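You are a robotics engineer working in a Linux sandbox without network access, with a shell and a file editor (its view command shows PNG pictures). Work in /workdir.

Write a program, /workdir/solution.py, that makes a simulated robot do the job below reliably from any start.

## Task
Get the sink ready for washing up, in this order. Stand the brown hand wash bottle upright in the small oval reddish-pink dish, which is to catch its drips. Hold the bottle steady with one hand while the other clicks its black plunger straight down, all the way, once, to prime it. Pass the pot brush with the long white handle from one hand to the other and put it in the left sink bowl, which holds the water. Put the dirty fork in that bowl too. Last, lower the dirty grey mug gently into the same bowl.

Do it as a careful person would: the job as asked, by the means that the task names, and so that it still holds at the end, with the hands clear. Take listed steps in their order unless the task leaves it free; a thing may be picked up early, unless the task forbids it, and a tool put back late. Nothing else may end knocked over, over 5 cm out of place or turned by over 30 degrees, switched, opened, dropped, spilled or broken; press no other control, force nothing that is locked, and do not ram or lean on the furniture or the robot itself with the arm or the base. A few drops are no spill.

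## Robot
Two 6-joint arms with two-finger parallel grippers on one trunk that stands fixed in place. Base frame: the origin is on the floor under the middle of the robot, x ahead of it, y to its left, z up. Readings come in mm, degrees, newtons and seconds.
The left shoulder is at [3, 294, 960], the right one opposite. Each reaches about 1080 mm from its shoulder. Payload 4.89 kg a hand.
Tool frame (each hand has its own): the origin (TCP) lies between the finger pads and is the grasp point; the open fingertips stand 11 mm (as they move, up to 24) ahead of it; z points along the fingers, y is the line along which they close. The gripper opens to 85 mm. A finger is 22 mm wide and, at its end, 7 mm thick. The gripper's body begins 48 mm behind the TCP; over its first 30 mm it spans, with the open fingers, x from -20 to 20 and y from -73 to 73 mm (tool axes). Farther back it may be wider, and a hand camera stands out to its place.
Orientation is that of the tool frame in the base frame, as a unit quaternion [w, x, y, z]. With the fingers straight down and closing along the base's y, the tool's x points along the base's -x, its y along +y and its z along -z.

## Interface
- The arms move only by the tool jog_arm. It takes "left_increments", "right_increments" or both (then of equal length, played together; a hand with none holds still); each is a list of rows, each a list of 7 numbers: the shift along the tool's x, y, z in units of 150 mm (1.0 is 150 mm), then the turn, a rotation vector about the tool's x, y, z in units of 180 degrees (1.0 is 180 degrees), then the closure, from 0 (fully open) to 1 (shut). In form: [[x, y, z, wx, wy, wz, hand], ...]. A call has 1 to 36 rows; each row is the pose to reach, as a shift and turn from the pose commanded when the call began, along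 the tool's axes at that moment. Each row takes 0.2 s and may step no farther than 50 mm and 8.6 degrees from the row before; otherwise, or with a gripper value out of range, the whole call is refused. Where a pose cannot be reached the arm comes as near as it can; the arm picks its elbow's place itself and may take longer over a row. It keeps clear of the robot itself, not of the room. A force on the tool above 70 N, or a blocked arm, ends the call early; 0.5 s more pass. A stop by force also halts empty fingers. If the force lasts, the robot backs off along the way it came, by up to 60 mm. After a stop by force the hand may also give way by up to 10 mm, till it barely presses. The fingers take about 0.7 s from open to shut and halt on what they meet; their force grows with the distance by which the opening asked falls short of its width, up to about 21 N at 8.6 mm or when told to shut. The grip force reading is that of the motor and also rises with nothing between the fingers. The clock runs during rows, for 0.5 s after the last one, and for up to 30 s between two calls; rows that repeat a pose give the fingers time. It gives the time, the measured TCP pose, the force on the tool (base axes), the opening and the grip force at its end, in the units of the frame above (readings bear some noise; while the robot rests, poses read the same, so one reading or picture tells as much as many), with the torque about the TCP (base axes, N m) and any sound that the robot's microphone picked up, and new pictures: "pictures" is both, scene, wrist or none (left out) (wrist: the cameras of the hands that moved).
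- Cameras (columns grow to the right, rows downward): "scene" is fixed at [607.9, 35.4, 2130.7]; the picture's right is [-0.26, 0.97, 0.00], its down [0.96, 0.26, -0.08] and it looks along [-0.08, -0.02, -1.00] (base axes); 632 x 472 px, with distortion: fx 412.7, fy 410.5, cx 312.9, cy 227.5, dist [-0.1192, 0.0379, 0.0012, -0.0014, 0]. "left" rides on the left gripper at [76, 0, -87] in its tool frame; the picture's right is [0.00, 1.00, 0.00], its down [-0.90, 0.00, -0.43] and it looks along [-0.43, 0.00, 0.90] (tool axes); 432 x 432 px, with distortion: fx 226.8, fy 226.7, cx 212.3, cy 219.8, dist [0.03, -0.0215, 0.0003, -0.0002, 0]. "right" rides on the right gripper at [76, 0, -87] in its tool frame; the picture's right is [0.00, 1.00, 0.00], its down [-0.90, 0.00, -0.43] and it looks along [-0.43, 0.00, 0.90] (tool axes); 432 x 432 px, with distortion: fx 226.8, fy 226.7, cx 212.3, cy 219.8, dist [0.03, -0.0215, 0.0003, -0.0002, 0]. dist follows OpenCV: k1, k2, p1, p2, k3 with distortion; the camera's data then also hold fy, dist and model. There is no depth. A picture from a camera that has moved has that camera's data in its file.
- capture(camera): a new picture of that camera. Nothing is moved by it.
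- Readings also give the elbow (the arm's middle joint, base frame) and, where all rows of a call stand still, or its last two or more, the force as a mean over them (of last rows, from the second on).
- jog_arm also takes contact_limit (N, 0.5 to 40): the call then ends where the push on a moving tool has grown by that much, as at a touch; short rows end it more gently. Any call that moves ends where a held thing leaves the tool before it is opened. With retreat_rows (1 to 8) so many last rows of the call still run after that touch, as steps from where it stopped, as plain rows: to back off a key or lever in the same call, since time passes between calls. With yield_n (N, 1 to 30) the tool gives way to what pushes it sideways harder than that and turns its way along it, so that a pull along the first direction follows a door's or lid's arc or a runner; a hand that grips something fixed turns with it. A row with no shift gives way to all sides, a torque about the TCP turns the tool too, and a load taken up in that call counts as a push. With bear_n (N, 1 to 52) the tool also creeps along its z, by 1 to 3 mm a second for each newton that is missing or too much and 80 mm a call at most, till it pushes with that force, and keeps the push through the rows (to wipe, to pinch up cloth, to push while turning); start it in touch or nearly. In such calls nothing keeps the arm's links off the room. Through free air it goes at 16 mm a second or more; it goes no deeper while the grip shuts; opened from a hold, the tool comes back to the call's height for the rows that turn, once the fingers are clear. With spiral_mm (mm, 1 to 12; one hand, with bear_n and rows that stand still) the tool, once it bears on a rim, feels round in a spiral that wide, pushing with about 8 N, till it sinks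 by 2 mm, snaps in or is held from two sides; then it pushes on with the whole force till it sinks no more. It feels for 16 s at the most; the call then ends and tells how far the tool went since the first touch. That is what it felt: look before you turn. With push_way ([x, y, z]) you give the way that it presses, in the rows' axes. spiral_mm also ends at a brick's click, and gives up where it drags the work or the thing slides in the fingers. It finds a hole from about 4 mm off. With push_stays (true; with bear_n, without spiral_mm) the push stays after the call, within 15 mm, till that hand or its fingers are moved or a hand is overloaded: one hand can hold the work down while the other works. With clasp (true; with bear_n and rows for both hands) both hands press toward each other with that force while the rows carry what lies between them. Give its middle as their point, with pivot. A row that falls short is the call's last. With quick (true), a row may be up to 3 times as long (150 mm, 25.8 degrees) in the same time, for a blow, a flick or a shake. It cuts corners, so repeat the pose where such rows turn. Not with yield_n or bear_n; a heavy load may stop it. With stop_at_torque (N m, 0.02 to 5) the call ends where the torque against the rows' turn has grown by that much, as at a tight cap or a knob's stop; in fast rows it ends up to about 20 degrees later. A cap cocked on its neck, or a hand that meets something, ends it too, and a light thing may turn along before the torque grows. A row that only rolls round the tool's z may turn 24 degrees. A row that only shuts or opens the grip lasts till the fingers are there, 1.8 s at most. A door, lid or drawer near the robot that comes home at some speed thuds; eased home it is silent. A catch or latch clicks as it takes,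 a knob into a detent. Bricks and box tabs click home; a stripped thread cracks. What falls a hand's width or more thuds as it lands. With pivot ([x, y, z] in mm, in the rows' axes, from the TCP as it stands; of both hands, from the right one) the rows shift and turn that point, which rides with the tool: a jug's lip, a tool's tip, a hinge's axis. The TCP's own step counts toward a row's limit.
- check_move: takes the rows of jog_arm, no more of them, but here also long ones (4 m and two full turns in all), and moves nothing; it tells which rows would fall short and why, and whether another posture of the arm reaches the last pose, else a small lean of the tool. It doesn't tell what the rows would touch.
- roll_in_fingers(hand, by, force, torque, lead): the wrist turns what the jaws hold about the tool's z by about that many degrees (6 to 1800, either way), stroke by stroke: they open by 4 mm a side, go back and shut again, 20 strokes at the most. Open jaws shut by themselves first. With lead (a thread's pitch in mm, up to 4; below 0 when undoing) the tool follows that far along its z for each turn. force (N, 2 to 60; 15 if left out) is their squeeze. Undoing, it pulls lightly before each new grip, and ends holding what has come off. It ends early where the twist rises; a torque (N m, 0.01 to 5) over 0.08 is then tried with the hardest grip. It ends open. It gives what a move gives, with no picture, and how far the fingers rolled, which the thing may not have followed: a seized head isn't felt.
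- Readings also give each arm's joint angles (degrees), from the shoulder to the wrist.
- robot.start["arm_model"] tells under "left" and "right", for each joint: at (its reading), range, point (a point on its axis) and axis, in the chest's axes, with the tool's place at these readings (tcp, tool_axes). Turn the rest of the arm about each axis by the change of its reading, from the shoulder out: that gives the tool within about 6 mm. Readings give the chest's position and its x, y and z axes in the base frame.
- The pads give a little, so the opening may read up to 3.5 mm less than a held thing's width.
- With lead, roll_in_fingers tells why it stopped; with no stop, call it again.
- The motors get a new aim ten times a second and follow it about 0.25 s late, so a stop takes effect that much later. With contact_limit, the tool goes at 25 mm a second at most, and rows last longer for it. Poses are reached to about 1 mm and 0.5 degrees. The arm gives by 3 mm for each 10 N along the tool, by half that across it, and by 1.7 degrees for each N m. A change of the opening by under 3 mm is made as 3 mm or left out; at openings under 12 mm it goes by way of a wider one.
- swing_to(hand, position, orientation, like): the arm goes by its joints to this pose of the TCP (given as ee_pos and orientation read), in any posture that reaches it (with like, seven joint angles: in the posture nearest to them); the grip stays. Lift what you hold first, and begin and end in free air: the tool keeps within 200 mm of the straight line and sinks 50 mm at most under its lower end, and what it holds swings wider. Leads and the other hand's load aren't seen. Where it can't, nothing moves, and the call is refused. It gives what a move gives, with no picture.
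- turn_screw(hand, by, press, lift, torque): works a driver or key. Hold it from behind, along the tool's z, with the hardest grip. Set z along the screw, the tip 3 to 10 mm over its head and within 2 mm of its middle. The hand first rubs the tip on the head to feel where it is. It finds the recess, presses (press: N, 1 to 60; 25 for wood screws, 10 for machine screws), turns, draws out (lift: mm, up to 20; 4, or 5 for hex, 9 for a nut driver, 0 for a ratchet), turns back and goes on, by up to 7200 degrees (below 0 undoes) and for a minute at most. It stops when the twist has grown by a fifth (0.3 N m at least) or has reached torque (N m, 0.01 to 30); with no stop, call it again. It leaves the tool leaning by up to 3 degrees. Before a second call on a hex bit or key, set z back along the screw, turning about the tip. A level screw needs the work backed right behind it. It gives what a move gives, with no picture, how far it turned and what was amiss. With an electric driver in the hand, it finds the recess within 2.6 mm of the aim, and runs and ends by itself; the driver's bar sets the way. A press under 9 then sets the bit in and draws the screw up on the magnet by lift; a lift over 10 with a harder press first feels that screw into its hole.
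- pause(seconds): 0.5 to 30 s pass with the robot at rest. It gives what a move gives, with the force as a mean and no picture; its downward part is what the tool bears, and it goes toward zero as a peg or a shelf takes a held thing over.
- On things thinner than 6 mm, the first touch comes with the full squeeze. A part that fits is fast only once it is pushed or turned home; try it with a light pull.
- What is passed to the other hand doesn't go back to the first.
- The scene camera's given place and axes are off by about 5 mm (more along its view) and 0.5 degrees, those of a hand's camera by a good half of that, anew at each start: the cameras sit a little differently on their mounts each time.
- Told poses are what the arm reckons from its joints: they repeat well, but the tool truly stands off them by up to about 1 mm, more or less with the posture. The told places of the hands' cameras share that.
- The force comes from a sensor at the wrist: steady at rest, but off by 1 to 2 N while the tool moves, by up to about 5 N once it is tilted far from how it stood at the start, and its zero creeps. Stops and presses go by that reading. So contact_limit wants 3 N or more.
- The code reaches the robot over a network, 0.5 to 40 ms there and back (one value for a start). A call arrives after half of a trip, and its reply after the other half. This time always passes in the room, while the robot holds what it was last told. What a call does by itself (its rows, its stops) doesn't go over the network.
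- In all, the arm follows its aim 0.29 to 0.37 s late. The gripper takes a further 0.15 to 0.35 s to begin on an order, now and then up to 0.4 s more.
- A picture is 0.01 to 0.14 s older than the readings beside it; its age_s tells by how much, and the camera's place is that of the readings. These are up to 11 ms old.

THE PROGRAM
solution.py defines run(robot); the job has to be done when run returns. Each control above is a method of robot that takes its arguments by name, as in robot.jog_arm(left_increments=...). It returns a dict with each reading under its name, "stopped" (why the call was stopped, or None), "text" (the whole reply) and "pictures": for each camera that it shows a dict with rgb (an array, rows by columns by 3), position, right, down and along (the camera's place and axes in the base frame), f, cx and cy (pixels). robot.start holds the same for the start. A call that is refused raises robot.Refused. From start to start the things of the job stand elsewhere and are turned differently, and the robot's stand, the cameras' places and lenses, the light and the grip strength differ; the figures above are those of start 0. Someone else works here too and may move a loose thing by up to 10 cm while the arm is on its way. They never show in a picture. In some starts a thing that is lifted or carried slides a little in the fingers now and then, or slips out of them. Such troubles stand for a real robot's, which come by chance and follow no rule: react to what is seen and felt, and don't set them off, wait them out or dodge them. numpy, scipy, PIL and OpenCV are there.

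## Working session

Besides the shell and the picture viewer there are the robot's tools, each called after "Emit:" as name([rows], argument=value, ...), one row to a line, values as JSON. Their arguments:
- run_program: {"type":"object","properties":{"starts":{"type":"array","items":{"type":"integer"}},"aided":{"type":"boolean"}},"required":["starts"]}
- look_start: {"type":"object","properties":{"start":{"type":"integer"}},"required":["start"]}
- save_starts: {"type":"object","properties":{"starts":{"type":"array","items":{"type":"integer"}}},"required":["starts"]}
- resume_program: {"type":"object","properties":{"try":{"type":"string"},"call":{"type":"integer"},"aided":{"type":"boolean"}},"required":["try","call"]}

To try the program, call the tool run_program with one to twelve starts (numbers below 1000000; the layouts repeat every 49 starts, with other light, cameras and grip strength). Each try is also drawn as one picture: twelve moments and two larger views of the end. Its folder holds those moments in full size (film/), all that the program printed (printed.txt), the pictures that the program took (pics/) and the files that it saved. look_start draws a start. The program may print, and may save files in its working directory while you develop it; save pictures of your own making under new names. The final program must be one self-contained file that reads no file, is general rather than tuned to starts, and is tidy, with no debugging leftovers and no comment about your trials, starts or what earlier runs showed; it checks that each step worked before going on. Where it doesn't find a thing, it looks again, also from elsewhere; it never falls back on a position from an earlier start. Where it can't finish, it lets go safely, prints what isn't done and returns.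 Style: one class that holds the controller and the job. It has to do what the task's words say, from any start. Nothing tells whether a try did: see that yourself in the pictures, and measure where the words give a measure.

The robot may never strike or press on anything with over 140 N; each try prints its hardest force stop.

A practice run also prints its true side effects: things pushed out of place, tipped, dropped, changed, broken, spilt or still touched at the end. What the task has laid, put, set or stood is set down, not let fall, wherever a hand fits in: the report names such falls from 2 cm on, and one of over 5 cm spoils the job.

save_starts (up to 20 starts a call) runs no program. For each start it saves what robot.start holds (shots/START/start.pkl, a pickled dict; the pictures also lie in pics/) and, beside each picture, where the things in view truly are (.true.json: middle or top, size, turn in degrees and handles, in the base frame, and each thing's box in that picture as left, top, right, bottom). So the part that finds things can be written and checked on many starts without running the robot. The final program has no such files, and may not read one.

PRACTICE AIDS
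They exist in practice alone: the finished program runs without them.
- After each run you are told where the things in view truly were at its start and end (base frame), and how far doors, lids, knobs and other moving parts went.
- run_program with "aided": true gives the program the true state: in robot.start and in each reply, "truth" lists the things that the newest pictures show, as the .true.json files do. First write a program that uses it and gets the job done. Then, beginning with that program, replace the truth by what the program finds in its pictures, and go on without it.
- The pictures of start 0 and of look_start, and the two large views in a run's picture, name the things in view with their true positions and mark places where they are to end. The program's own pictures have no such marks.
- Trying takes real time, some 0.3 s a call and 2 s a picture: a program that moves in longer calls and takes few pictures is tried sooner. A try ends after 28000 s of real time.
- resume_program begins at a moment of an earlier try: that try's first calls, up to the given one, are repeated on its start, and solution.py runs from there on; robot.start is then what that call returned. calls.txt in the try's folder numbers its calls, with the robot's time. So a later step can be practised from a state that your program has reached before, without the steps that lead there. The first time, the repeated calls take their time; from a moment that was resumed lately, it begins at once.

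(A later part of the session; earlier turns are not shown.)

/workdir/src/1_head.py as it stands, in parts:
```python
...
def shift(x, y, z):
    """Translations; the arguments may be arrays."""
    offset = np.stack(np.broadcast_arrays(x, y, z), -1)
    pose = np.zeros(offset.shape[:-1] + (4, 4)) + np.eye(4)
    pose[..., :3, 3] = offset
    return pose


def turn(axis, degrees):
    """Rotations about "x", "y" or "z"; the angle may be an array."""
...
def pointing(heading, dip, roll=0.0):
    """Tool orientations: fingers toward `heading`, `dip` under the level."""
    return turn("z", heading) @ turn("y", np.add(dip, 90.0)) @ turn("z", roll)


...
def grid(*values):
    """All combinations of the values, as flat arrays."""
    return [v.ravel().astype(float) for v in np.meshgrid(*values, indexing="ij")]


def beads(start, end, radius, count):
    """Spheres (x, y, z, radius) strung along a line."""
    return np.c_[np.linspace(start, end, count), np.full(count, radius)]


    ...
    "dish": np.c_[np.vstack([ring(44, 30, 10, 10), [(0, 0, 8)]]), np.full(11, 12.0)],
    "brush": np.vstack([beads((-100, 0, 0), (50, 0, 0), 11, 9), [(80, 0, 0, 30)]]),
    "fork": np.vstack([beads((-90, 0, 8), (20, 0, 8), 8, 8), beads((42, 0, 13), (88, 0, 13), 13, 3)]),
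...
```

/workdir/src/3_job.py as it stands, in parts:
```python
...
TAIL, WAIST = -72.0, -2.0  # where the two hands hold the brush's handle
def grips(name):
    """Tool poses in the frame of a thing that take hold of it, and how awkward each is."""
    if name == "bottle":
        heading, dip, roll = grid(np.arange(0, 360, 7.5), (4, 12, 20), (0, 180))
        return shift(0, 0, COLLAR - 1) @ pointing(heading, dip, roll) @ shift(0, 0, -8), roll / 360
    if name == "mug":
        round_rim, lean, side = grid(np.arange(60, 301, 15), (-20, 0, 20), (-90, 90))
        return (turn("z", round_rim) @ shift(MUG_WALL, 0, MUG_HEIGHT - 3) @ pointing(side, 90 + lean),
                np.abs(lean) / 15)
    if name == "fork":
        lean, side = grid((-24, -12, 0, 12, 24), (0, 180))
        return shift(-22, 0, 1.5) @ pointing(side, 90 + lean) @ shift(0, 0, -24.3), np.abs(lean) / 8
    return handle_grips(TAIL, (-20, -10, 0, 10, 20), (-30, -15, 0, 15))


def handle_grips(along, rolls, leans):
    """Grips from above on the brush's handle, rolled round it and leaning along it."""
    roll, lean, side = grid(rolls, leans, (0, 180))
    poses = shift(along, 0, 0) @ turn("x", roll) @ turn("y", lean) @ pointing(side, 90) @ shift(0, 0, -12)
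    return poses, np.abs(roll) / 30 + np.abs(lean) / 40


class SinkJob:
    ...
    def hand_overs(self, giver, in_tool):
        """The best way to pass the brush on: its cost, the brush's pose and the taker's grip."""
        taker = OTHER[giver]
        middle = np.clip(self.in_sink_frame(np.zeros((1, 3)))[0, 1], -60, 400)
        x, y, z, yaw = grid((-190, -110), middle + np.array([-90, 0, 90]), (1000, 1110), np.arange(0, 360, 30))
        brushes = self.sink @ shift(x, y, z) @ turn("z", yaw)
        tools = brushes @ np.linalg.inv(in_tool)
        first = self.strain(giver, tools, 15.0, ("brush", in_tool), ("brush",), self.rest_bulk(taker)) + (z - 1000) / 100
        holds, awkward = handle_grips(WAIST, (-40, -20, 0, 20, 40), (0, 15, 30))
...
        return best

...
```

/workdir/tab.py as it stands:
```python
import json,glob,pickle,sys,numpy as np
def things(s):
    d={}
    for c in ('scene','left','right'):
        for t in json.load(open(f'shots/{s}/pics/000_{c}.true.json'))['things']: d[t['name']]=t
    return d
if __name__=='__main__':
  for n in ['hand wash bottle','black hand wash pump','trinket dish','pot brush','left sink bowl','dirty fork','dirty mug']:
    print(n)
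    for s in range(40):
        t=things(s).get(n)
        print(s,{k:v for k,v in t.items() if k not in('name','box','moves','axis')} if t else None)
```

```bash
        awkward = awkward + [self.berth_costs(taker, ("brush", np.linalg.inv(hold)))[1].min() for hold in holds]
        best = np.inf, None, None
        for i in np.argsort(first)[:40]:
            if first[i] + awkward.min() < best[0]:
                partner = np.vstack([self.bulk(giver, tools[i], 15.0), carried(brushes[i], BULK["brush"][-1:])])
                cost = first[i] + awkward + sum(
                    self.strain(taker, brushes[i] @ holds @ shift(0, 0, -back), GRIP_OPENING["brush"], None,
                                ("brush",), partner) for back in (0, STANDOFF))
                if cost.min() < best[0]:
                    best = cost.min(), brushes[i], holds[np.argmin(cost)]
        return best

    def pass_brush(self, giver):
        """Hand the brush over in the air. Tells whether the other hand has it."""
        taker, in_tool = OTHER[giver], self.load[giver][1]
        cost, brush, hold = self.hand_overs(giver, in_tool)
        if not np.isfinite(cost):
            raise RuntimeError("the hands cannot meet to pass the brush")
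        self.set_fingers(taker, GRIP_OPENING["brush"])
        if not self.travel(giver, brush @ np.linalg.inv(in_tool)):
            return False
        for _ in range(TRIES):
            brush = self.pose(giver) @ self.load[giver][1]
            if not self.travel(taker, brush @ hold @ shift(0, 0, -STANDOFF)) or not self.holds(giver):
                return False
            self.feel(taker, brush @ hold, limit=6)
            self.set_fingers(taker, 0.0)
            self.load[taker] = "brush", np.linalg.inv(self.pose(taker)) @ brush
            if self.holds(taker):
                self.load[giver] = None
                self.set_fingers(giver, GRIP_OPENING["brush"])
                self.back_off(giver)
                self.park(giver)
                return self.holds(taker)
            del self.things["brush"]
            self.set_fingers(taker, GRIP_OPENING["brush"])
            self.back_off(taker)
        raise RuntimeError("the other hand got no hold on the brush")

    def move_brush(self):
        giver = self.fetch("brush", onward=lambda hand, hold: 0.0)
        return bool(giver) and self.pass_brush(giver) and self.set_down(OTHER[giver])

    def put_in_bowl(self, name):
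        hand = self.fetch(name)
        return bool(hand) and self.set_down(hand)

    def choose_rests(self):
        """A pose for each arm at its own side, out of the other's way."""
        for hand in HANDS:
            x, y, z = grid((250, 330), (480, 560, 640), (1280, 1380))
            tools = shift(x, SIDE[hand] * y, z) @ pointing(0, 90)
            self.rest[hand] = tools[np.argmin(self.strain(hand, tools, OPEN) + (640 - y) / 400 + z / 1000)]

    def let_go(self):
        """Lower whatever is still held onto what lies below it, open the fingers and draw back."""
        for hand in HANDS:
            if self.load[hand]:
                self.feel(hand, shift(0, 0, BOWL_FLOOR - place_of(self.pose(hand))[2]) @ self.pose(hand))
                self.release(hand)

    def run(self):
        steps = [("stand the bottle in the dish", self.stand_bottle),
                 ("prime the pump", self.prime_pump),
                 ("pass the brush into the left bowl", self.move_brush),
                 ("put the fork into the left bowl", lambda: self.put_in_bowl("fork")),
                 ("lower the mug into the left bowl", lambda: self.put_in_bowl("mug"))]
        try:
            self.survey()
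            while steps:
                if not any(steps[0][1]() for _ in range(TRIES)):
                    raise RuntimeError(f"it did not work in {TRIES} tries")
                print("Done:", steps.pop(0)[0])
            for hand in HANDS:
                self.park(hand)
        except (RuntimeError, self.robot.Refused) as trouble:
            print(f"Stopped: {trouble}.")
            print("Not done:", "; ".join(words for words, _ in steps) or "clearing the hands away")
            self.let_go()


def run(robot):
    SinkJob(robot).run()
E
cat > dev.py <<'E'


# ======================= DEV OVERLAY =======================
import pickle as _pk, time as _tm, json as _js, sys as _sys
np.set_printoptions(precision=1, suppress=True, linewidth=200)
_NAMES={'bottle':'hand wash bottle','dish':'trinket dish','brush':'pot brush','fork':'dirty fork','mug':'dirty mug'}
def _things(rep):
    t=rep.get('truth')
    if t is None: return {}
    return {x['name']:x for x in (t['things'] if isinstance(t,dict) else t)}
def true_pose(name,t):
    P=shift(t['centre'][0],t['centre'][1],t['foot_top_z'][0])@turn('z',t['yaw'])
    if name=='mug': P=P@shift(-19,0,0)
    if name=='brush': P=P@shift(0,-6,0); P[2,3]=t['centre'][2]-6
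    return P
def _p(P): return f"{place_of(P)} yaw {heading_of(P):.0f} tilt {tilt_of(P):.0f}"
class Spy:
    def __init__(s,r): s.r=r; s.start=r.start; s.Refused=r.Refused; s.n=0; s.truth=_things(r.start); s.job=None; s.t0=_tm.time()
    def __getattr__(s,k):
        f=getattr(s.r,k)
        def g(**kw):
            rep=f(**kw); s.n+=1
            s.fresh=_things(rep); s.truth.update(s.fresh)
            if k=='jog_arm':
                for h in HANDS:
                    if h+'_increments' in kw:
                        rows=kw[h+'_increments']; o={a:b for a,b in kw.items() if 'incr' not in a}
                        fr=_sys._getframe(1); st=[]
                        while fr and len(st)<5 and fr.f_code.co_name!='run': st.append(fr.f_code.co_name); fr=fr.f_back
                        snd=[x for x in rep['text'].split('\n') if 'sound' in x.lower() or 'heard' in x.lower()]
                        print(f"#{s.n} t{rep['t']:.1f} {h[0].upper()} {'<'.join(st[1:])} n{len(rows)} {o or ''} p{np.array(rep[h+'_ee_pos'])} F{np.array(rep[h+'_contact_force'])} M{np.round(rep[h+'_moment'],2).tolist()} w{rep[h+'_width']} g{rep[h+'_grip_force']} {rep['stopped'] or ''} {snd or ''}")
            return rep
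        return g
class DevJob(SinkJob):
    def play(self,hand,poses,**o):
        ok=super().play(hand,poses,**o)
        d,a=apart(self.pose(hand),poses[-1])
        if ok and (d>3 or a>1.5): print(f'   off by {d:.1f} mm {a:.1f} deg q',self.joints(hand),'want',arm_joints(hand,poses[-1]))
        if not ok and 'contact_limit' not in o: print('   !!! NOT OK',d,a,self.reading['text'][:300].replace('\n',' | '))
        return ok
    def route(self,hand,goal,margin):
        t=_tm.process_time(); w=super().route(hand,goal,margin); t=_tm.process_time()-t
        if w is None or t>4: print(f'   route {hand} margin {margin} {"FAILED" if w is None else "ok"} {t:.1f}s')
        return w
    def best_grip(self,name,hands,onward):
        t=_tm.process_time(); h,hold=super().best_grip(name,hands,onward)
        if h:
            T=self.things[name]@hold; print(f'   grip {name} {h} z{T[:3,2]*100} x{T[:3,0]*100} q{arm_joints(h,T)} onward {onward(h,hold):.1f} {_tm.process_time()-t:.1f}s')
        return h,hold
    def label(self,tag,name,cam,pic,extra=None):
        if MOCK: return
        _pk.dump(dict(pic=pic,truth=self.robot.fresh,all=dict(self.robot.truth),sink=self.sink,cam=cam,name=name,things=dict(self.things),load=dict(self.load),
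                      tools={h:self.pose(h) for h in HANDS},width={h:self.width(h) for h in HANDS},extra=extra),open(f'lab_{self.robot.n:03d}_{tag}_{name}_{cam}.pkl','wb'))
class AidedJob(DevJob):
    def survey(self):
        b=self.robot.truth['left sink bowl']['top']; self.sink=shift(b[0],b[1],0.)
        for n,k in _NAMES.items():
            if k in self.robot.truth: self.things[n]=true_pose(n,self.robot.truth[k])
        self.choose_rests()
    def spot(self,name,hand,tag='spot'):
        pic=self.robot.capture(camera=hand)['pictures'][hand]
        self.label(tag,name,hand,pic)
        t=self.robot.fresh.get(_NAMES[name])
        if t is None: print('   not in view',name); return False
        P=true_pose(name,t)
        if name in self.things:
            d,a=apart(P,self.things[name])
            if d>3 or a>3: print(f'   *** {name} differs by {d:.1f} mm {a:.1f} deg: {_p(self.things[name])} -> {_p(P)} tilt {t["tilt"]}')
        self.things[name]=P
        return True
    def find(self,name):
        if name not in self.things: self.robot.capture(camera='scene'); self.things[name]=true_pose(name,self.robot.truth[_NAMES[name]])
        p=apply(self.things[name],np.array([MIDDLE[name]]))[0]
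        for hand in sorted(HANDS,key=lambda h:-SIDE[h]*(p[1]-(150 if name=='bottle' else 0))):
            self.park(OTHER[hand])
            if self.look_at(hand,p,300,**(dict(dips=(35,50,20)) if name=='bottle' else {})) and self.spot(name,hand,'find'): return
        raise RuntimeError('cannot see '+name)
    def peek(self,hand,tag):
        if not self.load[hand]: return
        name,inn=self.load[hand]; pic=self.robot.capture(camera=hand)['pictures'][hand]; self.label(tag,name,hand,pic)
        t=self.robot.fresh.get(_NAMES[name])
        if t: print('   held',tag,name,'expected',_p(self.pose(hand)@inn),'true',_p(true_pose(name,t)),'tilt',t['tilt'],t['foot_top_z'])
    def travel(self,hand,goal):
        self.peek(hand,'before'); r=super().travel(hand,goal); self.peek(hand,'after'); return r
    def release(self,hand):
        self.peek(hand,'release'); super().release(hand)
    def feel(self,hand,goal,limit=4.,pace=4.):
        r=super().feel(hand,goal,limit,pace)
        if limit>20:
            print(self.reading['text']); self.robot.capture(camera=OTHER[hand]); print(self.robot.fresh.get('black hand wash pump'))
        return r
MOCK=False
def run(robot):
    job=(AidedJob if robot.start.get('truth') is not None else DevJob)(Spy(robot)); job.run()
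    print('calls',job.robot.n,'real',round(_tm.time()-job.robot.t0),'cpu',round(_tm.process_time()))
E
cat > build.sh <<'E'
#!/bin/sh
cd /workdir
cat src/1_head.py src/2_vision.py src/3_job.py > solution.py
[ "$1" = dev ] && cat dev.py >> solution.py
python3 -c "import ast;ast.parse(open('solution.py').read())" && wc -l solution.py
E
chmod +x build.sh; ./build.sh dev
cat > mock.py <<'E'
import os; os.environ['OMP_NUM_THREADS']=os.environ['OPENBLAS_NUM_THREADS']='1'
import sys,pickle,time,io,contextlib,copy
exec(open('src/1_head.py').read()+open('src/2_vision.py').read()+open('src/3_job.py').read()+open('dev.py').read())
from tab import things
MOCK=True
class Refused(Exception): pass
class Mock:
    Refused=Refused
    def __init__(s,n):
        s.start=pickle.load(open(f'shots/{n}/start.pkl','rb')); s.tr=copy.deepcopy(things(n)); s.start['truth']=list(s.tr.values()); s.rep=dict(s.start); s.t=0
        s.T={h:SinkJob.pose(type('x',(),{'reading':s.start}),h) for h in HANDS}; s.mingap=(99,None)
    def capture(s,camera):
        j=s.job
        for n,P in j.things.items():
            t=s.tr.get(_NAMES[n])
            if t is None: continue
            Q=P@(shift(19,0,0) if n=='mug' else shift(0,6,6) if n=='brush' else np.eye(4))
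            t['centre']=list(Q[:3,3]); t['foot_top_z']=[P[2,3],0]; t['yaw']=heading_of(P)
        return dict(pictures={camera:None},truth=list(s.tr.values()),text='',stopped=None)
    def jog_arm(s,**kw):
        rep=dict(s.rep); rep['stopped']=None; rep['text']=''; rep['truth']=None
        fr=sys._getframe(1); st=[]
        while fr: st.append(fr.f_code.co_name); fr=fr.f_back
        for h in HANDS:
            rows=kw.get(h+'_increments')
            if rows is None: continue
            rows=np.array(rows); assert 1<=len(rows)<=36 and np.isfinite(rows).all()
            P=shift(*(rows[:,:3]*150).T); P[:,:3,:3]=Rotation.from_rotvec(rows[:,3:6]*np.pi).as_matrix(); P=s.T[h]@P
            A=np.concatenate([[s.T[h]],P]); d,a=apart(A[:-1],A[1:])
            if d.max()>50 or a.max()>8.6: raise Refused(f'step {d.max()} {a.max()} {st}')
            q=arm_joints(h,A); 
            if not np.isfinite(q).all() or np.abs(np.diff(q,axis=0)).max()>30: print('!!! JUMP',np.abs(np.diff(q,axis=0)).max(0),st[:7])
            T=P[-1]
            if 'contact_limit' in kw and 'set_down' in st:
                nm,inn=s.job.load[h]; z={'bottle':914,'brush':764}.get(nm,750); dz=z-(T@inn)[2,3]
                if dz>0: T=shift(0,0,dz)@T; rep['stopped']='touch'
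            s.T[h]=T; s.t+=0.5+(0.2*len(rows) if 'contact_limit' not in kw else max(0.2*len(rows),d.sum()/25))
            rep[h+'_ee_pos']=list(T[:3,3]); rep[h+'_orientation']=list(np.roll(Rotation.from_matrix(T[:3,:3]).as_quat(),1))
            rep[h+'_joint angles']=list(np.insert(arm_joints(h,T),2,0))
            w=85*(1-rows[-1,6])
            if w<1:
                w=rep[h+'_width'] if rep[h+'_width']<27 else 0
                if 'shut_on' in st or 'pass_brush' in st and 'set_fingers' in st:
                    f=sys._getframe(1)
                    while 'name' not in f.f_locals and f.f_code.co_name!='pass_brush': f=f.f_back
                    w={'bottle':25,'brush':14,'fork':7,'mug':3}[f.f_locals.get('name','brush')]
            rep[h+'_width']=w
        rep['t']=s.t; s.rep=rep; return rep
def one(n,verbose=False):
    m=Mock(n); j=AidedJob(Spy(m)); m.job=j; t=time.process_time()
    if verbose: j.run(); return
    buf=io.StringIO()
    with contextlib.redirect_stdout(buf):
        try: j.run()
        except Exception as e:
            import traceback; print('Stopped: EXC',traceback.format_exc()[-600:])
    L=buf.getvalue().split('\n')
    print(n,f'sim {m.t:.0f}s calls {j.robot.n} cpu {time.process_time()-t:.0f}',' '.join(l.split()[1][0]+l.split()[2][0].upper() for l in L if l.startswith('   grip')),[l.strip() for l in L if 'Stopped' in l or 'Not done' in l or 'FAILED' in l or '!!!' in l],flush=True)
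    open(f'v/mock{n}.txt','w').write(buf.getvalue())
if __name__=='__main__':
    if len(sys.argv)==2: one(int(sys.argv[1]),True)
    else:
        import multiprocessing as mp
        with mp.Pool(2) as p: list(p.imap_unordered(one,range(int(sys.argv[1]),int(sys.argv[2])) if sys.argv[1]!='l' else map(int,sys.argv[2:])))
E
time python3 mock.py 0 2>&1 | cut -c1-190
```

```text
925 solution.py
#1 t3.9 R play<travel<travel<park n17  p[ 330. -640. 1280.] F[0. 0. 0.] M[0.0, 0.0, 0.0] w85.0 g0.0  
#2 t6.0 L play<travel<travel<<genexpr> n8  p[ 402.6   94.  1117.7] F[0. 0. 0.] M[0.0, 0.0, 0.0] w85.0 g0.0  
#4 t10.1 L play<travel<travel<park n18  p[ 330.  640. 1280.] F[0. 0. 0.] M[0.0, 0.0, 0.0] w85.0 g0.0  
#5 t15.8 R play<travel<travel<<genexpr> n26  p[ 769.4   21.4 1200.3] F[0. 0. 0.] M[0.0, 0.0, 0.0] w85.0 g0.0  
   grip bottle right z[ 74.6  57.2 -34.2] x[-27.1 -20.8 -94. ] q[ 19.2  50.1  63.5 182.6  72.9  -6.4] onward 1.7 0.2s
#7 t16.7 R play<set_fingers<grasp<fetch n2  p[ 769.4   21.4 1200.3] F[0. 0. 0.] M[0.0, 0.0, 0.0] w44.00000000000001 g0.0  
#8 t18.8 R play<travel<travel<grasp n8  p[ 813.7   33.8 1115.8] F[0. 0. 0.] M[0.0, 0.0, 0.0] w44.00000000000001 g0.0  
#10 t21.9 R play<line<feel<feel n13 {'contact_limit': 6} p[ 848.5   60.5 1099.8] F[0. 0. 0.] M[0.0, 0.0, 0.0] w44.00000000000001 g0.0  
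#12 t24.6 R play<line<feel<feel n11 {'contact_limit': 6} p[ 877.    82.4 1086.7] F[0. 0. 0.] M[0.0, 0.0, 0.0] w44.00000000000001 g0.0  
#13 t25.5 R play<set_fingers<shut_on<grasp n2  p[ 877.    82.4 1086.7] F[0. 0. 0.] M[0.0, 0.0, 0.0] w25 g0.0  
#14 t26.8 R play<line<fetch<stand_bottle n4  p[ 877.    82.4 1100.7] F[0. 0. 0.] M[0.0, 0.0, 0.0] w25 g0.0  
#15 t28.5 R play<line<back_off<fetch n6  p[ 839.8   53.8 1117.8] F[0. 0. 0.] M[0.0, 0.0, 0.0] w25 g0.0  
   held before bottle expected [845.7  58.4 944.1] yaw 45 tilt 0 true [883.  87. 913.] yaw 45 tilt 0 tilt 0 [np.float64(913.0), 0]
#17 t33.2 R play<travel<travel<set_down n21  p[ 345.9   87.2 1132.7] F[0. 0. 0.] M[0.0, 0.0, 0.0] w25 g0.0  
   held after bottle expected [349.  94. 959.] yaw 73 tilt 0 true [883.  87. 913.] yaw 45 tilt 0 tilt 0 [np.float64(913.0), 0]
#19 t34.3 R play<line<set_down<stand_bottle n3  p[ 345.9   87.2 1122.7] F[0. 0. 0.] M[0.0, 0.0, 0.0] w25 g0.0  
#20 t38.2 R play<line<feel<feel n17 {'contact_limit': 4.0} p[ 345.9   87.2 1087.7] F[0. 0. 0.] M[0.0, 0.0, 0.0] w25 g0.0 touch 
   held release bottle expected [349.  94. 914.] yaw 73 tilt 0 true [883.  87. 913.] yaw 45 tilt 0 tilt 0 [np.float64(913.0), 0]
#22 t39.1 R play<set_fingers<release<release n2  p[ 345.9   87.2 1087.7] F[0. 0. 0.] M[0.0, 0.0, 0.0] w44.00000000000001 g0.0  
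#23 t41.4 R play<line<back_off<release n9  p[ 312.8   14.5 1116.8] F[0. 0. 0.] M[0.0, 0.0, 0.0] w44.00000000000001 g0.0  
Done: stand the bottle in the dish
   grip bottle right z[ 86.4  45.9 -20.8] x[-18.4  -9.8 -97.8] q[ 60.3  18.7 126.7 221.3 121.6   7.5] onward 1.0 0.5s
#25 t43.9 R play<travel<travel<grasp n10  p[ 268.7   51.3 1104.3] F[0. 0. 0.] M[0.0, 0.0, 0.0] w44.00000000000001 g0.0  
#27 t47.0 R play<line<feel<feel n13 {'contact_limit': 6} p[ 309.1   72.8 1094.6] F[0. 0. 0.] M[0.0, 0.0, 0.0] w44.00000000000001 g0.0  
#29 t49.7 R play<line<feel<feel n11 {'contact_limit': 6} p[ 342.1   90.3 1086.7] F[0. 0. 0.] M[0.0, 0.0, 0.0] w44.00000000000001 g0.0  
#30 t50.6 R play<set_fingers<shut_on<grasp n2  p[ 342.1   90.3 1086.7] F[0. 0. 0.] M[0.0, 0.0, 0.0] w25 g0.0  
#31 t51.5 L play<set_fingers<prime_pump<<genexpr> n2  p[ 330.  640. 1280.] F[0. 0. 0.] M[0.0, 0.0, 0.0] w0 g0.0  
#32 t56.2 L play<travel<travel<prime_pump n21  p[ 349.    94.  1206.2] F[0. 0. 0.] M[0.0, 0.0, 0.0] w0 g0.0  
#33 t57.9 L play<line<prime_pump<<genexpr> n6  p[ 349.    94.  1168.2] F[0. 0. 0.] M[0.0, 0.0, 0.0] w0 g0.0  
#34 t61.4 L play<line<feel<feel n15 {'contact_limit': 30} p[ 349.    94.  1128.2] F[0. 0. 0.] M[0.0, 0.0, 0.0] w0 g0.0  

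{'name': 'black hand wash pump', 'centre': [885.0, 85.0, 1122.0], 'handles': [[883.0, 87.0, 1131.0]], 'moves': 'slides', 'axis': [0.0, 0.0, -1.0], 'now': -0.0, 'shut_open': [0.0, 12.0], 'box
#36 t64.1 L play<line<prime_pump<<genexpr> n11  p[ 349.    94.  1206.2] F[0. 0. 0.] M[0.0, 0.0, 0.0] w0 g0.0  
#37 t68.8 L play<travel<travel<park n21  p[ 330.  640. 1280.] F[0. 0. 0.] M[0.0, 0.0, 0.0] w0 g0.0  
   held release bottle expected [349.  94. 914.] yaw 73 tilt 0 true [349.  94. 914.] yaw 73 tilt 0 tilt 0 [np.float64(914.0), 0]
#39 t69.7 R play<set_fingers<release<release n2  p[ 342.1   90.3 1086.7] F[0. 0. 0.] M[0.0, 0.0, 0.0] w44.00000000000001 g0.0  
#40 t72.0 R play<line<back_off<release n9  p[ 268.7   51.3 1104.3] F[0. 0. 0.] M[0.0, 0.0, 0.0] w44.00000000000001 g0.0  
Done: prime the pump
#41 t79.5 R play<travel<travel<<genexpr> n35  p[ 593.8 -604.7  961.7] F[0. 0. 0.] M[0.0, 0.0, 0.0] w44.00000000000001 g0.0  
   grip brush right z[  3.6 -17.  -98.5] x[97.8 20.8 -0. ] q[-29.5  27.5 121.1 155.3  97.5 138. ] onward 0.0 0.0s
#43 t80.4 R play<set_fingers<grasp<fetch n2  p[ 593.8 -604.7  961.7] F[0. 0. 0.] M[0.0, 0.0, 0.0] w40.0 g0.0  
#44 t82.3 R play<travel<travel<grasp n7  p[ 566.3 -576.4  859.5] F[0. 0. 0.] M[0.0, 0.0, 0.0] w40.0 g0.0  
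#46 t85.4 R play<line<feel<feel n13 {'contact_limit': 6} p[ 568.  -584.3  813.5] F[0. 0. 0.] M[0.0, 0.0, 0.0] w40.0 g0.0  
#48 t88.1 R play<line<feel<feel n11 {'contact_limit': 6} p[ 569.4 -590.8  775.8] F[0. 0. 0.] M[0.0, 0.0, 0.0] w40.0 g0.0  
#49 t89.0 R play<set_fingers<shut_on<grasp n2  p[ 569.4 -590.8  775.8] F[0. 0. 0.] M[0.0, 0.0, 0.0] w14 g0.0  
#50 t90.3 R play<line<fetch<move_brush n4  p[ 569.4 -590.8  789.8] F[0. 0. 0.] M[0.0, 0.0, 0.0] w14 g0.0  
#51 t92.0 R play<line<back_off<fetch n6  p[ 567.6 -582.3  839.1] F[0. 0. 0.] M[0.0, 0.0, 0.0] w14 g0.0  
Stopped: the hands cannot meet to pass the brush.
Not done: pass the brush into the left bowl; put the fork into the left bowl; lower the mug into the left bowl
#52 t97.3 R play<line<feel<feel n24 {'contact_limit': 4.0} p[ 567.6 -582.3  750. ] F[0. 0. 0.] M[0.0, 0.0, 0.0] w14 g0.0  
   held release brush expected [ 638.4 -569.4  738.2] yaw 12 tilt 0 true [ 640.2 -577.9  764. ] yaw 12 tilt 0 tilt 11 [np.float64(764.0), 0]
#54 t98.2 R play<set_fingers<release<release n2  p[ 567.6 -582.3  750. ] F[0. 0. 0.] M[0.0, 0.0, 0.0] w40.0 g0.0  
#55 t100.5 R play<line<back_off<release n9  p[ 564.5 -567.9  833.7] F[0. 0. 0.] M[0.0, 0.0, 0.0] w40.0 g0.0  
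real	0m3.464s
user	0m3.217s
sys	0m0.155s
```

```bash
cd /workdir && python3 - <<'E'
s=open('src/3_job.py').read()
s=s.replace('''onward=lambda hand, hold: 0.0)''','''onward=lambda hand, hold: self.hand_overs(hand, np.linalg.inv(hold))[0])''')
s=s.replace('''def handle_grips(along, rolls, leans):
    """Grips from above on the brush's handle, rolled round it and leaning along it."""
    roll, lean, side = grid(rolls, leans, (0, 180))
    poses = shift(along, 0, 0) @ turn("x", roll) @ turn("y", lean) @ pointing(side, 90) @ shift(0, 0, -12)
''','''def handle_grips(along, side, rolls, leans):
    """Grips from above on the brush's handle, rolled round it and leaning along it."""
    roll, lean = grid(rolls, leans)
    poses = shift(along, 0, 0) @ turn("x", roll) @ turn("y", lean) @ pointing(side, 90) @ shift(0, 0, -12)
''')
s=s.replace("handle_grips(TAIL, (-20, -10, 0, 10, 20), (-30, -15, 0, 15))","handle_grips(TAIL, 0, (-20, -10, 0, 10, 20), (-25, -12, 0))")
s=s.replace("handle_grips(WAIST, (-40, -20, 0, 20, 40), (0, 15, 30))","handle_grips(WAIST, 180, (-40, -20, 0, 20, 40), (5, 15, 25))")
open('src/3_job.py','w').write(s)
E
time python3 mock.py 0 49 2>&1 | cut -c1-250
```

```text
0 sim 80s calls 42 cpu 3 bR bR ['Stopped: no hand can get at the brush.', 'Not done: pass the brush into the left bowl; put the fork into the left bowl; lower the mug into the left bowl']
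1 sim 91s calls 44 cpu 5 bL bR ['route left margin 30 FAILED 2.5s', 'Stopped: no hand can get at the brush.', 'Not done: pass the brush into the left bowl; put the fork into the left bowl; lower the mug into the left bowl']
2 sim 84s calls 43 cpu 3 bR bR ['Stopped: no hand can get at the brush.', 'Not done: pass the brush into the left bowl; put the fork into the left bowl; lower the mug into the left bowl']
3 sim 82s calls 43 cpu 2 bR bR ['Stopped: no hand can get at the brush.', 'Not done: pass the brush into the left bowl; put the fork into the left bowl; lower the mug into the left bowl']
4 sim 80s calls 44 cpu 2 bR bR ['Stopped: no hand can get at the brush.', 'Not done: pass the brush into the left bowl; put the fork into the left bowl; lower the mug into the left bowl']
5 sim 79s calls 43 cpu 2 bR bR ['Stopped: no hand can get at the brush.', 'Not done: pass the brush into the left bowl; put the fork into the left bowl; lower the mug into the left bowl']
6 sim 79s calls 43 cpu 3 bR bR ['Stopped: no hand can get at the brush.', 'Not done: pass the brush into the left bowl; put the fork into the left bowl; lower the mug into the left bowl']
7 sim 79s calls 43 cpu 2 bR bR ['Stopped: no hand can get at the brush.', 'Not done: pass the brush into the left bowl; put the fork into the left bowl; lower the mug into the left bowl']
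8 sim 81s calls 43 cpu 2 bR bR ['Stopped: no hand can get at the brush.', 'Not done: pass the brush into the left bowl; put the fork into the left bowl; lower the mug into the left bowl']
9 sim 79s calls 42 cpu 2 bR bR ['Stopped: no hand can get at the brush.', 'Not done: pass the brush into the left bowl; put the fork into the left bowl; lower the mug into the left bowl']
11 sim 87s calls 44 cpu 2 bR bR ['Stopped: no hand can get at the brush.', 'Not done: pass the brush into the left bowl; put the fork into the left bowl; lower the mug into the left bowl']
10 sim 94s calls 44 cpu 5 bR bL ['route right margin 30 FAILED 2.4s', 'Stopped: no hand can get at the brush.', 'Not done: pass the brush into the left bowl; put the fork into the left bowl; lower the mug into the left bowl']
12 sim 82s calls 43 cpu 2 bR bR ['Stopped: no hand can get at the brush.', 'Not done: pass the brush into the left bowl; put the fork into the left bowl; lower the mug into the left bowl']
14 sim 80s calls 43 cpu 2 bR bR ['Stopped: no hand can get at the brush.', 'Not done: pass the brush into the left bowl; put the fork into the left bowl; lower the mug into the left bowl']
15 sim 79s calls 43 cpu 2 bR bR ['Stopped: no hand can get at the brush.', 'Not done: pass the brush into the left bowl; put the fork into the left bowl; lower the mug into the left bowl']
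13 sim 79s calls 42 cpu 5 bR bR ['route right margin 30 FAILED 2.3s', 'Stopped: no hand can get at the brush.', 'Not done: pass the brush into the left bowl; put the fork into the left bowl; lower the mug into the left bowl']
16 sim 80s calls 43 cpu 3 bR bR ['Stopped: no hand can get at the brush.', 'Not done: pass the brush into the left bowl; put the fork into the left bowl; lower the mug into the left bowl']
17 sim 83s calls 42 cpu 4 bR bR ['route right margin 30 FAILED 2.2s', 'Stopped: no hand can get at the brush.', 'Not done: pass the brush into the left bowl; put the fork into the left bowl; lower the mug into the left bowl']
18 sim 88s calls 44 cpu 3 bR bR ['Stopped: no hand can get at the brush.', 'Not done: pass the brush into the left bowl; put the fork into the left bowl; lower the mug into the left bowl']
19 sim 79s calls 43 cpu 3 bR bR ['Stopped: no hand can get at the brush.', 'Not done: pass the brush into the left bowl; put the fork into the left bowl; lower the mug into the left bowl']
20 sim 79s calls 43 cpu 2 bR bR ['Stopped: no hand can get at the brush.', 'Not done: pass the brush into the left bowl; put the fork into the left bowl; lower the mug into the left bowl']
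21 sim 78s calls 43 cpu 3 bR bR ['Stopped: no hand can get at the brush.', 'Not done: pass the brush into the left bowl; put the fork into the left bowl; lower the mug into the left bowl']
22 sim 81s calls 43 cpu 2 bR bR ['Stopped: no hand can get at the brush.', 'Not done: pass the brush into the left bowl; put the fork into the left bowl; lower the mug into the left bowl']
23 sim 80s calls 43 cpu 2 bR bR ['Stopped: no hand can get at the brush.', 'Not done: pass the brush into the left bowl; put the fork into the left bowl; lower the mug into the left bowl']
24 sim 79s calls 43 cpu 2 bR bR ['Stopped: no hand can get at the brush.', 'Not done: pass the brush into the left bowl; put the fork into the left bowl; lower the mug into the left bowl']
25 sim 82s calls 43 cpu 2 bR bR ['Stopped: no hand can get at the brush.', 'Not done: pass the brush into the left bowl; put the fork into the left bowl; lower the mug into the left bowl']
26 sim 79s calls 43 cpu 2 bR bR ['Stopped: no hand can get at the brush.', 'Not done: pass the brush into the left bowl; put the fork into the left bowl; lower the mug into the left bowl']
27 sim 80s calls 42 cpu 2 bR bR ['Stopped: no hand can get at the brush.', 'Not done: pass the brush into the left bowl; put the fork into the left bowl; lower the mug into the left bowl']
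28 sim 82s calls 42 cpu 2 bR bR ['Stopped: no hand can get at the brush.', 'Not done: pass the brush into the left bowl; put the fork into the left bowl; lower the mug into the left bowl']
29 sim 81s calls 43 cpu 2 bR bR ['Stopped: no hand can get at the brush.', 'Not done: pass the brush into the left bowl; put the fork into the left bowl; lower the mug into the left bowl']
30 sim 79s calls 43 cpu 2 bR bR ['Stopped: no hand can get at the brush.', 'Not done: pass the brush into the left bowl; put the fork into the left bowl; lower the mug into the left bowl']
31 sim 84s calls 43 cpu 3 bR bR ['Stopped: no hand can get at the brush.', 'Not done: pass the brush into the left bowl; put the fork into the left bowl; lower the mug into the left bowl']
32 sim 82s calls 43 cpu 2 bR bR ['Stopped: no hand can get at the brush.', 'Not done: pass the brush into the left bowl; put the fork into the left bowl; lower the mug into the left bowl']
33 sim 78s calls 43 cpu 2 bR bR ['Stopped: no hand can get at the brush.', 'Not done: pass the brush into the left bowl; put the fork into the left bowl; lower the mug into the left bowl']
34 sim 80s calls 43 cpu 2 bR bR ['Stopped: no hand can get at the brush.', 'Not done: pass the brush into the left bowl; put the fork into the left bowl; lower the mug into the left bowl']
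35 sim 78s calls 43 cpu 2 bR bR ['Stopped: no hand can get at the brush.', 'Not done: pass the brush into the left bowl; put the fork into the left bowl; lower the mug into the left bowl']
36 sim 82s calls 43 cpu 2 bR bR ['Stopped: no hand can get at the brush.', 'Not done: pass the brush into the left bowl; put the fork into the left bowl; lower the mug into the left bowl']
37 sim 79s calls 42 cpu 2 bR bR ['Stopped: no hand can get at the brush.', 'Not done: pass the brush into the left bowl; put the fork into the left bowl; lower the mug into the left bowl']
39 sim 82s calls 43 cpu 2 bR bR ['Stopped: no hand can get at the brush.', 'Not done: pass the brush into the left bowl; put the fork into the left bowl; lower the mug into the left bowl']
38 sim 81s calls 43 cpu 4 bR bR ['route right margin 30 FAILED 2.3s', 'Stopped: no hand can get at the brush.', 'Not done: pass the brush into the left bowl; put the fork into the left bowl; lower the mug into the left bowl']
40 sim 82s calls 42 cpu 2 bR bR ['Stopped: no hand can get at the brush.', 'Not done: pass the brush into the left bowl; put the fork into the left bowl; lower the mug into the left bowl']
41 sim 80s calls 43 cpu 2 bR bR ['Stopped: no hand can get at the brush.', 'Not done: pass the brush into the left bowl; put the fork into the left bowl; lower the mug into the left bowl']
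42 sim 84s calls 43 cpu 2 bR bR ['Stopped: no hand can get at the brush.', 'Not done: pass the brush into the left bowl; put the fork into the left bowl; lower the mug into the left bowl']
43 sim 79s calls 43 cpu 2 bR bR ['Stopped: no hand can get at the brush.', 'Not done: pass the brush into the left bowl; put the fork into the left bowl; lower the mug into the left bowl']
45 sim 79s calls 42 cpu 2 bR bR ['Stopped: no hand can get at the brush.', 'Not done: pass the brush into the left bowl; put the fork into the left bowl; lower the mug into the left bowl']
44 sim 81s calls 43 cpu 4 bR bR ['route right margin 30 FAILED 2.4s', 'Stopped: no hand can get at the brush.', 'Not done: pass the brush into the left bowl; put the fork into the left bowl; lower the mug into the left bowl']
46 sim 77s calls 43 cpu 2 bR bR ['Stopped: no hand can get at the brush.', 'Not done: pass the brush into the left bowl; put the fork into the left bowl; lower the mug into the left bowl']
47 sim 80s calls 43 cpu 2 bR bR ['Stopped: no hand can get at the brush.', 'Not done: pass the brush into the left bowl; put the fork into the left bowl; lower the mug into the left bowl']
48 sim 82s calls 43 cpu 2 bR bR ['Stopped: no hand can get at the brush.', 'Not done: pass the brush into the left bowl; put the fork into the left bowl; lower the mug into the left bowl']
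real	1m4.446s
user	2m4.985s
sys	0m1.363s
```

```bash
cd /workdir && python3 - <<'E'
s=open('src/1_head.py').read()
s=s.replace('''[(80, 0, 0, 30)]]),''','''beads((84, -13, 4), (84, 13, 4), 22, 2)]),''')
open('src/1_head.py','w').write(s)
s=open('src/3_job.py').read()
s=s.replace('BULK["brush"][-1:]','BULK["brush"][-2:]')
open('src/3_job.py','w').write(s)
E
time python3 mock.py 0 49 2>&1 | cut -c1-250
```

```text
< truncated: earlier output is in /tmp/bash_jobs.1000/e6b6deeca44f/stdout >
argin 30 FAILED 2.7s', 'route left margin 20 FAILED 2.7s', 'route left margin 12 FAILED 2.7s', 'route left margin 30 FAILED 2.8s', 'route left margin 20 F
0 sim 256s calls 125 cpu 60 bR bR bR bR bL ['route left margin 30 FAILED 3.1s', 'route left margin 20 FAILED 2.5s', 'route left margin 12 FAILED 2.5s', 'route right margin 30 FAILED 2.8s', 'route right margin 20 FAILED 2.6s', 'route right margin 12 F
2 sim 262s calls 125 cpu 59 bR bR bR bR bL ['route left margin 30 FAILED 2.5s', 'route left margin 20 FAILED 2.5s', 'route left margin 12 FAILED 2.5s', 'route right margin 30 FAILED 2.7s', 'route right margin 20 FAILED 2.6s', 'route right margin 12 F
3 sim 251s calls 126 cpu 64 bR bR bR bR bR bR ['route left margin 30 FAILED 2.2s', 'route left margin 20 FAILED 2.4s', 'route left margin 12 FAILED 2.5s', 'route right margin 30 FAILED 2.9s', 'route right margin 20 FAILED 2.8s', 'route right margin 1
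4 sim 288s calls 151 cpu 56 bR bR bR bR bR bR fR ['route left margin 30 FAILED 2.2s', 'route left margin 20 FAILED 2.2s', 'route left margin 12 FAILED 2.3s', 'route right margin 30 FAILED 2.8s', 'route right margin 20 FAILED 2.9s', 'route right margi
5 sim 295s calls 165 cpu 63 bR bR bR bR bR bR fR fR fR fR ['route left margin 30 FAILED 2.6s', 'route left margin 20 FAILED 2.7s', 'route left margin 12 FAILED 2.6s', 'route right margin 30 FAILED 2.9s', 'route left margin 30 FAILED 2.9s', 'route rig
6 sim 284s calls 168 cpu 75 bR bR bR bR bR bR fR fR fR fR ['route left margin 30 FAILED 2.6s', 'route left margin 20 FAILED 2.7s', 'route left margin 12 FAILED 2.7s', 'route left margin 30 FAILED 3.1s', 'route left margin 20 FAILED 3.3s', 'route righ
8 sim 81s calls 43 cpu 2 bR bR ['Stopped: no hand can get at the brush.', 'Not done: pass the brush into the left bowl; put the fork into the left bowl; lower the mug into the left bowl']
7 sim 251s calls 128 cpu 70 bR bR bR bR bR bR ['route left margin 30 FAILED 2.5s', 'route left margin 20 FAILED 2.4s', 'route left margin 12 FAILED 2.7s', 'route left margin 30 FAILED 3.3s', 'route right margin 30 FAILED 2.9s', 'route right margin 20
10 sim 94s calls 44 cpu 5 bR bL ['route right margin 30 FAILED 2.6s', 'Stopped: no hand can get at the brush.', 'Not done: pass the brush into the left bowl; put the fork into the left bowl; lower the mug into the left bowl']
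9 sim 249s calls 124 cpu 56 bR bR bR bR bR bR ['route left margin 30 FAILED 2.7s', 'route left margin 20 FAILED 2.8s', 'route left margin 12 FAILED 2.8s', 'route right margin 30 FAILED 2.9s', 'route right margin 20 FAILED 2.9s', 'route right margin 1
12 sim 82s calls 43 cpu 2 bR bR ['Stopped: no hand can get at the brush.', 'Not done: pass the brush into the left bowl; put the fork into the left bowl; lower the mug into the left bowl']
11 sim 304s calls 148 cpu 39 bR bR bR bR bR bR fR ['route left margin 30 FAILED 2.7s', 'route left margin 20 FAILED 2.7s', 'route left margin 12 FAILED 2.6s', 'Stopped: no hand can get at the mug.', 'Not done: lower the mug into the left bowl']
13 sim 258s calls 125 cpu 63 bR bR bR bR bL ['route right margin 30 FAILED 2.4s', 'route left margin 30 FAILED 2.6s', 'route left margin 20 FAILED 2.6s', 'route left margin 12 FAILED 2.6s', 'route right margin 30 FAILED 2.8s', 'route right margin 20 
14 sim 251s calls 128 cpu 67 bR bR bR bR bR bR ['route left margin 30 FAILED 2.4s', 'route left margin 20 FAILED 2.3s', 'route left margin 12 FAILED 2.5s', 'route left margin 30 FAILED 3.3s', 'route right margin 30 FAILED 2.8s', 'route right margin 2
16 sim 246s calls 124 cpu 61 bR bR bR bR bR bR ['route left margin 30 FAILED 2.9s', 'route left margin 20 FAILED 2.8s', 'route left margin 12 FAILED 2.8s', 'route right margin 30 FAILED 2.7s', 'route right margin 20 FAILED 2.6s', 'route right margin 
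15 sim 296s calls 171 cpu 87 bR bR bR bR bR bR fR fR fR fR ['route left margin 30 FAILED 2.6s', 'route left margin 20 FAILED 2.6s', 'route left margin 12 FAILED 2.7s', 'route right margin 30 FAILED 2.9s', 'route right margin 20 FAILED 3
Still running in the background as job /tmp/bash_jobs.1000/e6b6deeca44f (pid 2184).
```

```bash
kill -- -$(cat /tmp/bash_jobs.1000/e6b6deeca44f/pid); cd /workdir; sed -n 40,110p v/mock0.txt | cut -c1-170
```

```text
   grip brush right z[  3.6 -17.  -98.5] x[-97.8 -20.8  -0. ] q[-29.5  27.5 121.1 155.3  97.5 -42. ] onward 24.4 0.8s
#43 t80.4 R play<set_fingers<grasp<fetch n2  p[ 593.8 -604.7  961.7] F[0. 0. 0.] M[0.0, 0.0, 0.0] w40.0 g0.0  
#44 t86.3 R play<travel<travel<grasp n27  p[ 566.3 -576.4  859.5] F[0. 0. 0.] M[0.0, 0.0, 0.0] w40.0 g0.0  
#46 t89.4 R play<line<feel<feel n13 {'contact_limit': 6} p[ 568.  -584.3  813.5] F[0. 0. 0.] M[0.0, 0.0, 0.0] w40.0 g0.0  
#48 t92.1 R play<line<feel<feel n11 {'contact_limit': 6} p[ 569.4 -590.8  775.8] F[0. 0. 0.] M[0.0, 0.0, 0.0] w40.0 g0.0  
#49 t93.0 R play<set_fingers<shut_on<grasp n2  p[ 569.4 -590.8  775.8] F[0. 0. 0.] M[0.0, 0.0, 0.0] w14 g0.0  
#50 t94.3 R play<line<fetch<move_brush n4  p[ 569.4 -590.8  789.8] F[0. 0. 0.] M[0.0, 0.0, 0.0] w14 g0.0  
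#51 t96.0 R play<line<back_off<fetch n6  p[ 567.6 -582.3  839.1] F[0. 0. 0.] M[0.0, 0.0, 0.0] w14 g0.0  
#52 t96.9 L play<set_fingers<pass_brush<move_brush n2  p[ 330.  640. 1280.] F[0. 0. 0.] M[0.0, 0.0, 0.0] w40.0 g0.0  
   held before brush expected [ 638.4 -569.4  827.2] yaw 12 tilt 0 true [ 640.2 -577.9  764. ] yaw 12 tilt 0 tilt 11 [np.float64(764.0), 0]
#54 t101.8 R play<travel<travel<pass_brush n22  p[ 490.2 -151.3 1011.8] F[0. 0. 0.] M[0.0, 0.0, 0.0] w14 g0.0  
   held after brush expected [ 528.  -90. 1000.] yaw 60 tilt 0 true [ 640.2 -577.9  764. ] yaw 12 tilt 0 tilt 11 [np.float64(764.0), 0]
#56 t107.1 L play<travel<travel<pass_brush n24  p[ 547.5  -56.2 1087.9] F[0. 0. 0.] M[0.0, 0.0, 0.0] w40.0 g0.0  
#57 t112.2 L play<line<feel<feel n23 {'contact_limit': 6} p[ 529.5  -87.3 1010.9] F[0. 0. 0.] M[0.0, 0.0, 0.0] w40.0 g0.0  
#58 t113.1 L play<set_fingers<pass_brush<move_brush n2  p[ 529.5  -87.3 1010.9] F[0. 0. 0.] M[0.0, 0.0, 0.0] w14 g0.0  
#59 t114.0 R play<set_fingers<pass_brush<move_brush n2  p[ 490.2 -151.3 1011.8] F[0. 0. 0.] M[0.0, 0.0, 0.0] w40.0 g0.0  
#60 t116.3 R play<line<back_off<pass_brush n9  p[ 477.4 -143.9 1095.5] F[0. 0. 0.] M[0.0, 0.0, 0.0] w40.0 g0.0  
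#61 t120.2 R play<travel<travel<park n17  p[ 330. -640. 1280.] F[0. 0. 0.] M[0.0, 0.0, 0.0] w40.0 g0.0  
   held before brush expected [ 528.  -90. 1000.] yaw 60 tilt 0 true [ 640.2 -577.9  764. ] yaw 12 tilt 0 tilt 11 [np.float64(764.0), 0]
   route left margin 30 FAILED 3.1s
   route left margin 20 FAILED 2.5s
   route left margin 12 FAILED 2.5s
   held after brush expected [ 528.  -90. 1000.] yaw 60 tilt 0 true [ 640.2 -577.9  764. ] yaw 12 tilt 0 tilt 11 [np.float64(764.0), 0]
   held before brush expected [ 528.  -90. 1000.] yaw 60 tilt 0 true [ 640.2 -577.9  764. ] yaw 12 tilt 0 tilt 11 [np.float64(764.0), 0]
#66 t127.5 L play<travel<travel<park n34  p[ 330.  640. 1280.] F[0. 0. 0.] M[0.0, 0.0, 0.0] w14 g0.0  
   held after brush expected [ 328.2  640.  1268.8] yaw 180 tilt 25 true [ 640.2 -577.9  764. ] yaw 12 tilt 0 tilt 11 [np.float64(764.0), 0]
#68 t133.0 R play<travel<travel<<genexpr> n25  p[ 593.8 -604.7  961.7] F[0. 0. 0.] M[0.0, 0.0, 0.0] w40.0 g0.0  
   grip brush right z[  3.6 -17.  -98.5] x[-97.8 -20.8  -0. ] q[-29.5  27.5 121.1 155.3  97.5 -42. ] onward 24.4 0.7s
   held before brush expected [ 328.2  640.  1268.8] yaw 180 tilt 25 true [ 640.2 -577.9  764. ] yaw 12 tilt 0 tilt 11 [np.float64(764.0), 0]
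   held after brush expected [ 328.2  640.  1268.8] yaw 180 tilt 25 true [ 640.2 -577.9  764. ] yaw 12 tilt 0 tilt 11 [np.float64(764.0), 0]
#72 t138.9 R play<travel<travel<grasp n27  p[ 566.3 -576.4  859.5] F[0. 0. 0.] M[0.0, 0.0, 0.0] w40.0 g0.0  
#74 t142.0 R play<line<feel<feel n13 {'contact_limit': 6} p[ 568.  -584.3  813.5] F[0. 0. 0.] M[0.0, 0.0, 0.0] w40.0 g0.0  
#76 t144.7 R play<line<feel<feel n11 {'contact_limit': 6} p[ 569.4 -590.8  775.8] F[0. 0. 0.] M[0.0, 0.0, 0.0] w40.0 g0.0  
#77 t145.6 R play<set_fingers<shut_on<grasp n2  p[ 569.4 -590.8  775.8] F[0. 0. 0.] M[0.0, 0.0, 0.0] w14 g0.0  
#78 t146.9 R play<line<fetch<move_brush n4  p[ 569.4 -590.8  789.8] F[0. 0. 0.] M[0.0, 0.0, 0.0] w14 g0.0  
#79 t148.6 R play<line<back_off<fetch n6  p[ 567.6 -582.3  839.1] F[0. 0. 0.] M[0.0, 0.0, 0.0] w14 g0.0  
#80 t149.5 L play<set_fingers<pass_brush<move_brush n2  p[ 330.  640. 1280.] F[0. 0. 0.] M[0.0, 0.0, 0.0] w40.0 g0.0  
   held before brush expected [ 638.4 -569.4  827.2] yaw 12 tilt 0 true [ 640.2 -577.9  764. ] yaw 12 tilt 0 tilt 11 [np.float64(764.0), 0]
#82 t154.4 R play<travel<travel<pass_brush n22  p[ 490.2 -151.3 1011.8] F[0. 0. 0.] M[0.0, 0.0, 0.0] w14 g0.0  
   held after brush expected [ 528.  -90. 1000.] yaw 60 tilt 0 true [ 640.2 -577.9  764. ] yaw 12 tilt 0 tilt 11 [np.float64(764.0), 0]
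   held before brush expected [ 328.2  640.  1268.8] yaw 180 tilt 25 true [ 640.2 -577.9  764. ] yaw 12 tilt 0 tilt 11 [np.float64(764.0), 0]
#85 t161.1 L play<travel<travel<pass_brush n31  p[ 547.5  -56.2 1087.9] F[0. 0. 0.] M[0.0, 0.0, 0.0] w40.0 g0.0  
#86 t165.4 L play<travel<travel<park n19  p[ 324.7  255.4 1650.3] F[0. 0. 0.] M[0.0, 0.0, 0.0] w40.0 g0.0  
#87 t169.7 L play<travel<travel<park n19  p[ 330.  640. 1280.] F[0. 0. 0.] M[0.0, 0.0, 0.0] w40.0 g0.0  
   held before brush expected [ 528.  -90. 1000.] yaw 60 tilt 0 true [ 546.   -58.9 1077. ] yaw 60 tilt 0 tilt 11 [np.float64(1077.0361618981158), 0]
   route right margin 30 FAILED 2.8s
   route right margin 20 FAILED 2.6s
   route right margin 12 FAILED 2.5s
   held after brush expected [ 528.  -90. 1000.] yaw 60 tilt 0 true [ 546.   -58.9 1077. ] yaw 60 tilt 0 tilt 11 [np.float64(1077.0361618981158), 0]
   held before brush expected [ 528.  -90. 1000.] yaw 60 tilt 0 true [ 546.   -58.9 1077. ] yaw 60 tilt 0 tilt 11 [np.float64(1077.0361618981158), 0]
   route right margin 30 FAILED 2.7s
   route right margin 20 FAILED 2.8s
   route right margin 12 FAILED 3.0s
   held after brush expected [ 528.  -90. 1000.] yaw 60 tilt 0 true [ 546.   -58.9 1077. ] yaw 60 tilt 0 tilt 11 [np.float64(1077.0361618981158), 0]
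   held before brush expected [ 528.  -90. 1000.] yaw 60 tilt 0 true [ 546.   -58.9 1077. ] yaw 60 tilt 0 tilt 11 [np.float64(1077.0361618981158), 0]
#93 t174.0 R play<travel<travel<<genexpr> n19  p[ 449.7 -192.2 1162.1] F[0. 0. 0.] M[0.0, 0.0, 0.0] w14 g0.0  
#94 t178.3 R play<travel<travel<<genexpr> n19  p[ 499.6  -32.1 1274.7] F[0. 0. 0.] M[0.0, 0.0, 0.0] w14 g0.0  
   held after brush expected [ 441.3    1.5 1246.2] yaw 150 tilt 17 true [ 546.   -58.9 1077. ] yaw 60 tilt 0 tilt 11 [np.float64(1077.0361618981158), 0]
   grip brush left z[ 21.1  36.6 -90.6] x[-45.3 -78.5 -42.3] q[ 47.7  35.2  52.8  79.9 113.7 109.4] onward 8.8 9.2s
   held before brush expected [ 441.3    1.5 1246.2] yaw 150 tilt 17 true [ 546.   -58.9 1077. ] yaw 60 tilt 0 tilt 11 [np.float64(1077.0361618981158), 0]
#98 t184.0 R play<travel<travel<park n26  p[ 330. -640. 1280.] F[0. 0. 0.] M[0.0, 0.0, 0.0] w14 g0.0  
   held after brush expected [ 402. -640. 1268.] yaw -0 tilt 10 true [ 546.   -58.9 1077. ] yaw 60 tilt 0 tilt 11 [np.float64(1077.0361618981158), 0]
#100 t189.7 L play<travel<travel<grasp n26  p[ 489.5 -156.7 1164.9] F[0. 0. 0.] M[0.0, 0.0, 0.0] w40.0 g0.0  
#102 t192.8 L play<line<feel<feel n13 {'contact_limit': 6} p[ 499.3 -139.6 1122.6] F[0. 0. 0.] M[0.0, 0.0, 0.0] w40.0 g0.0  
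#104 t195.5 L play<line<feel<feel n11 {'contact_limit': 6} p[ 507.4 -125.6 1087.9] F[0. 0. 0.] M[0.0, 0.0, 0.0] w40.0 g0.0  
#105 t196.4 L play<set_fingers<shut_on<grasp n2  p[ 507.4 -125.6 1087.9] F[0. 0. 0.] M[0.0, 0.0, 0.0] w14 g0.0  
#106 t197.7 L play<line<fetch<move_brush n4  p[ 507.4 -125.6 1101.9] F[0. 0. 0.] M[0.0, 0.0, 0.0] w14 g0.0  
#107 t199.4 L play<line<back_off<fetch n6  p[ 496.9 -143.9 1147.2] F[0. 0. 0.] M[0.0, 0.0, 0.0] w14 g0.0  
#108 t200.3 R play<set_fingers<pass_brush<move_brush n2  p[ 330. -640. 1280.] F[0. 0. 0.] M[0.0, 0.0, 0.0] w40.0 g0.0  
   held before brush expected [ 535.4  -77.2 1136.4] yaw 60 tilt 0 true [ 546.   -58.9 1077. ] yaw 60 tilt 0 tilt 11 [np.float64(1077.0361618981158), 0]
   route left margin 30 FAILED 2.7s
```

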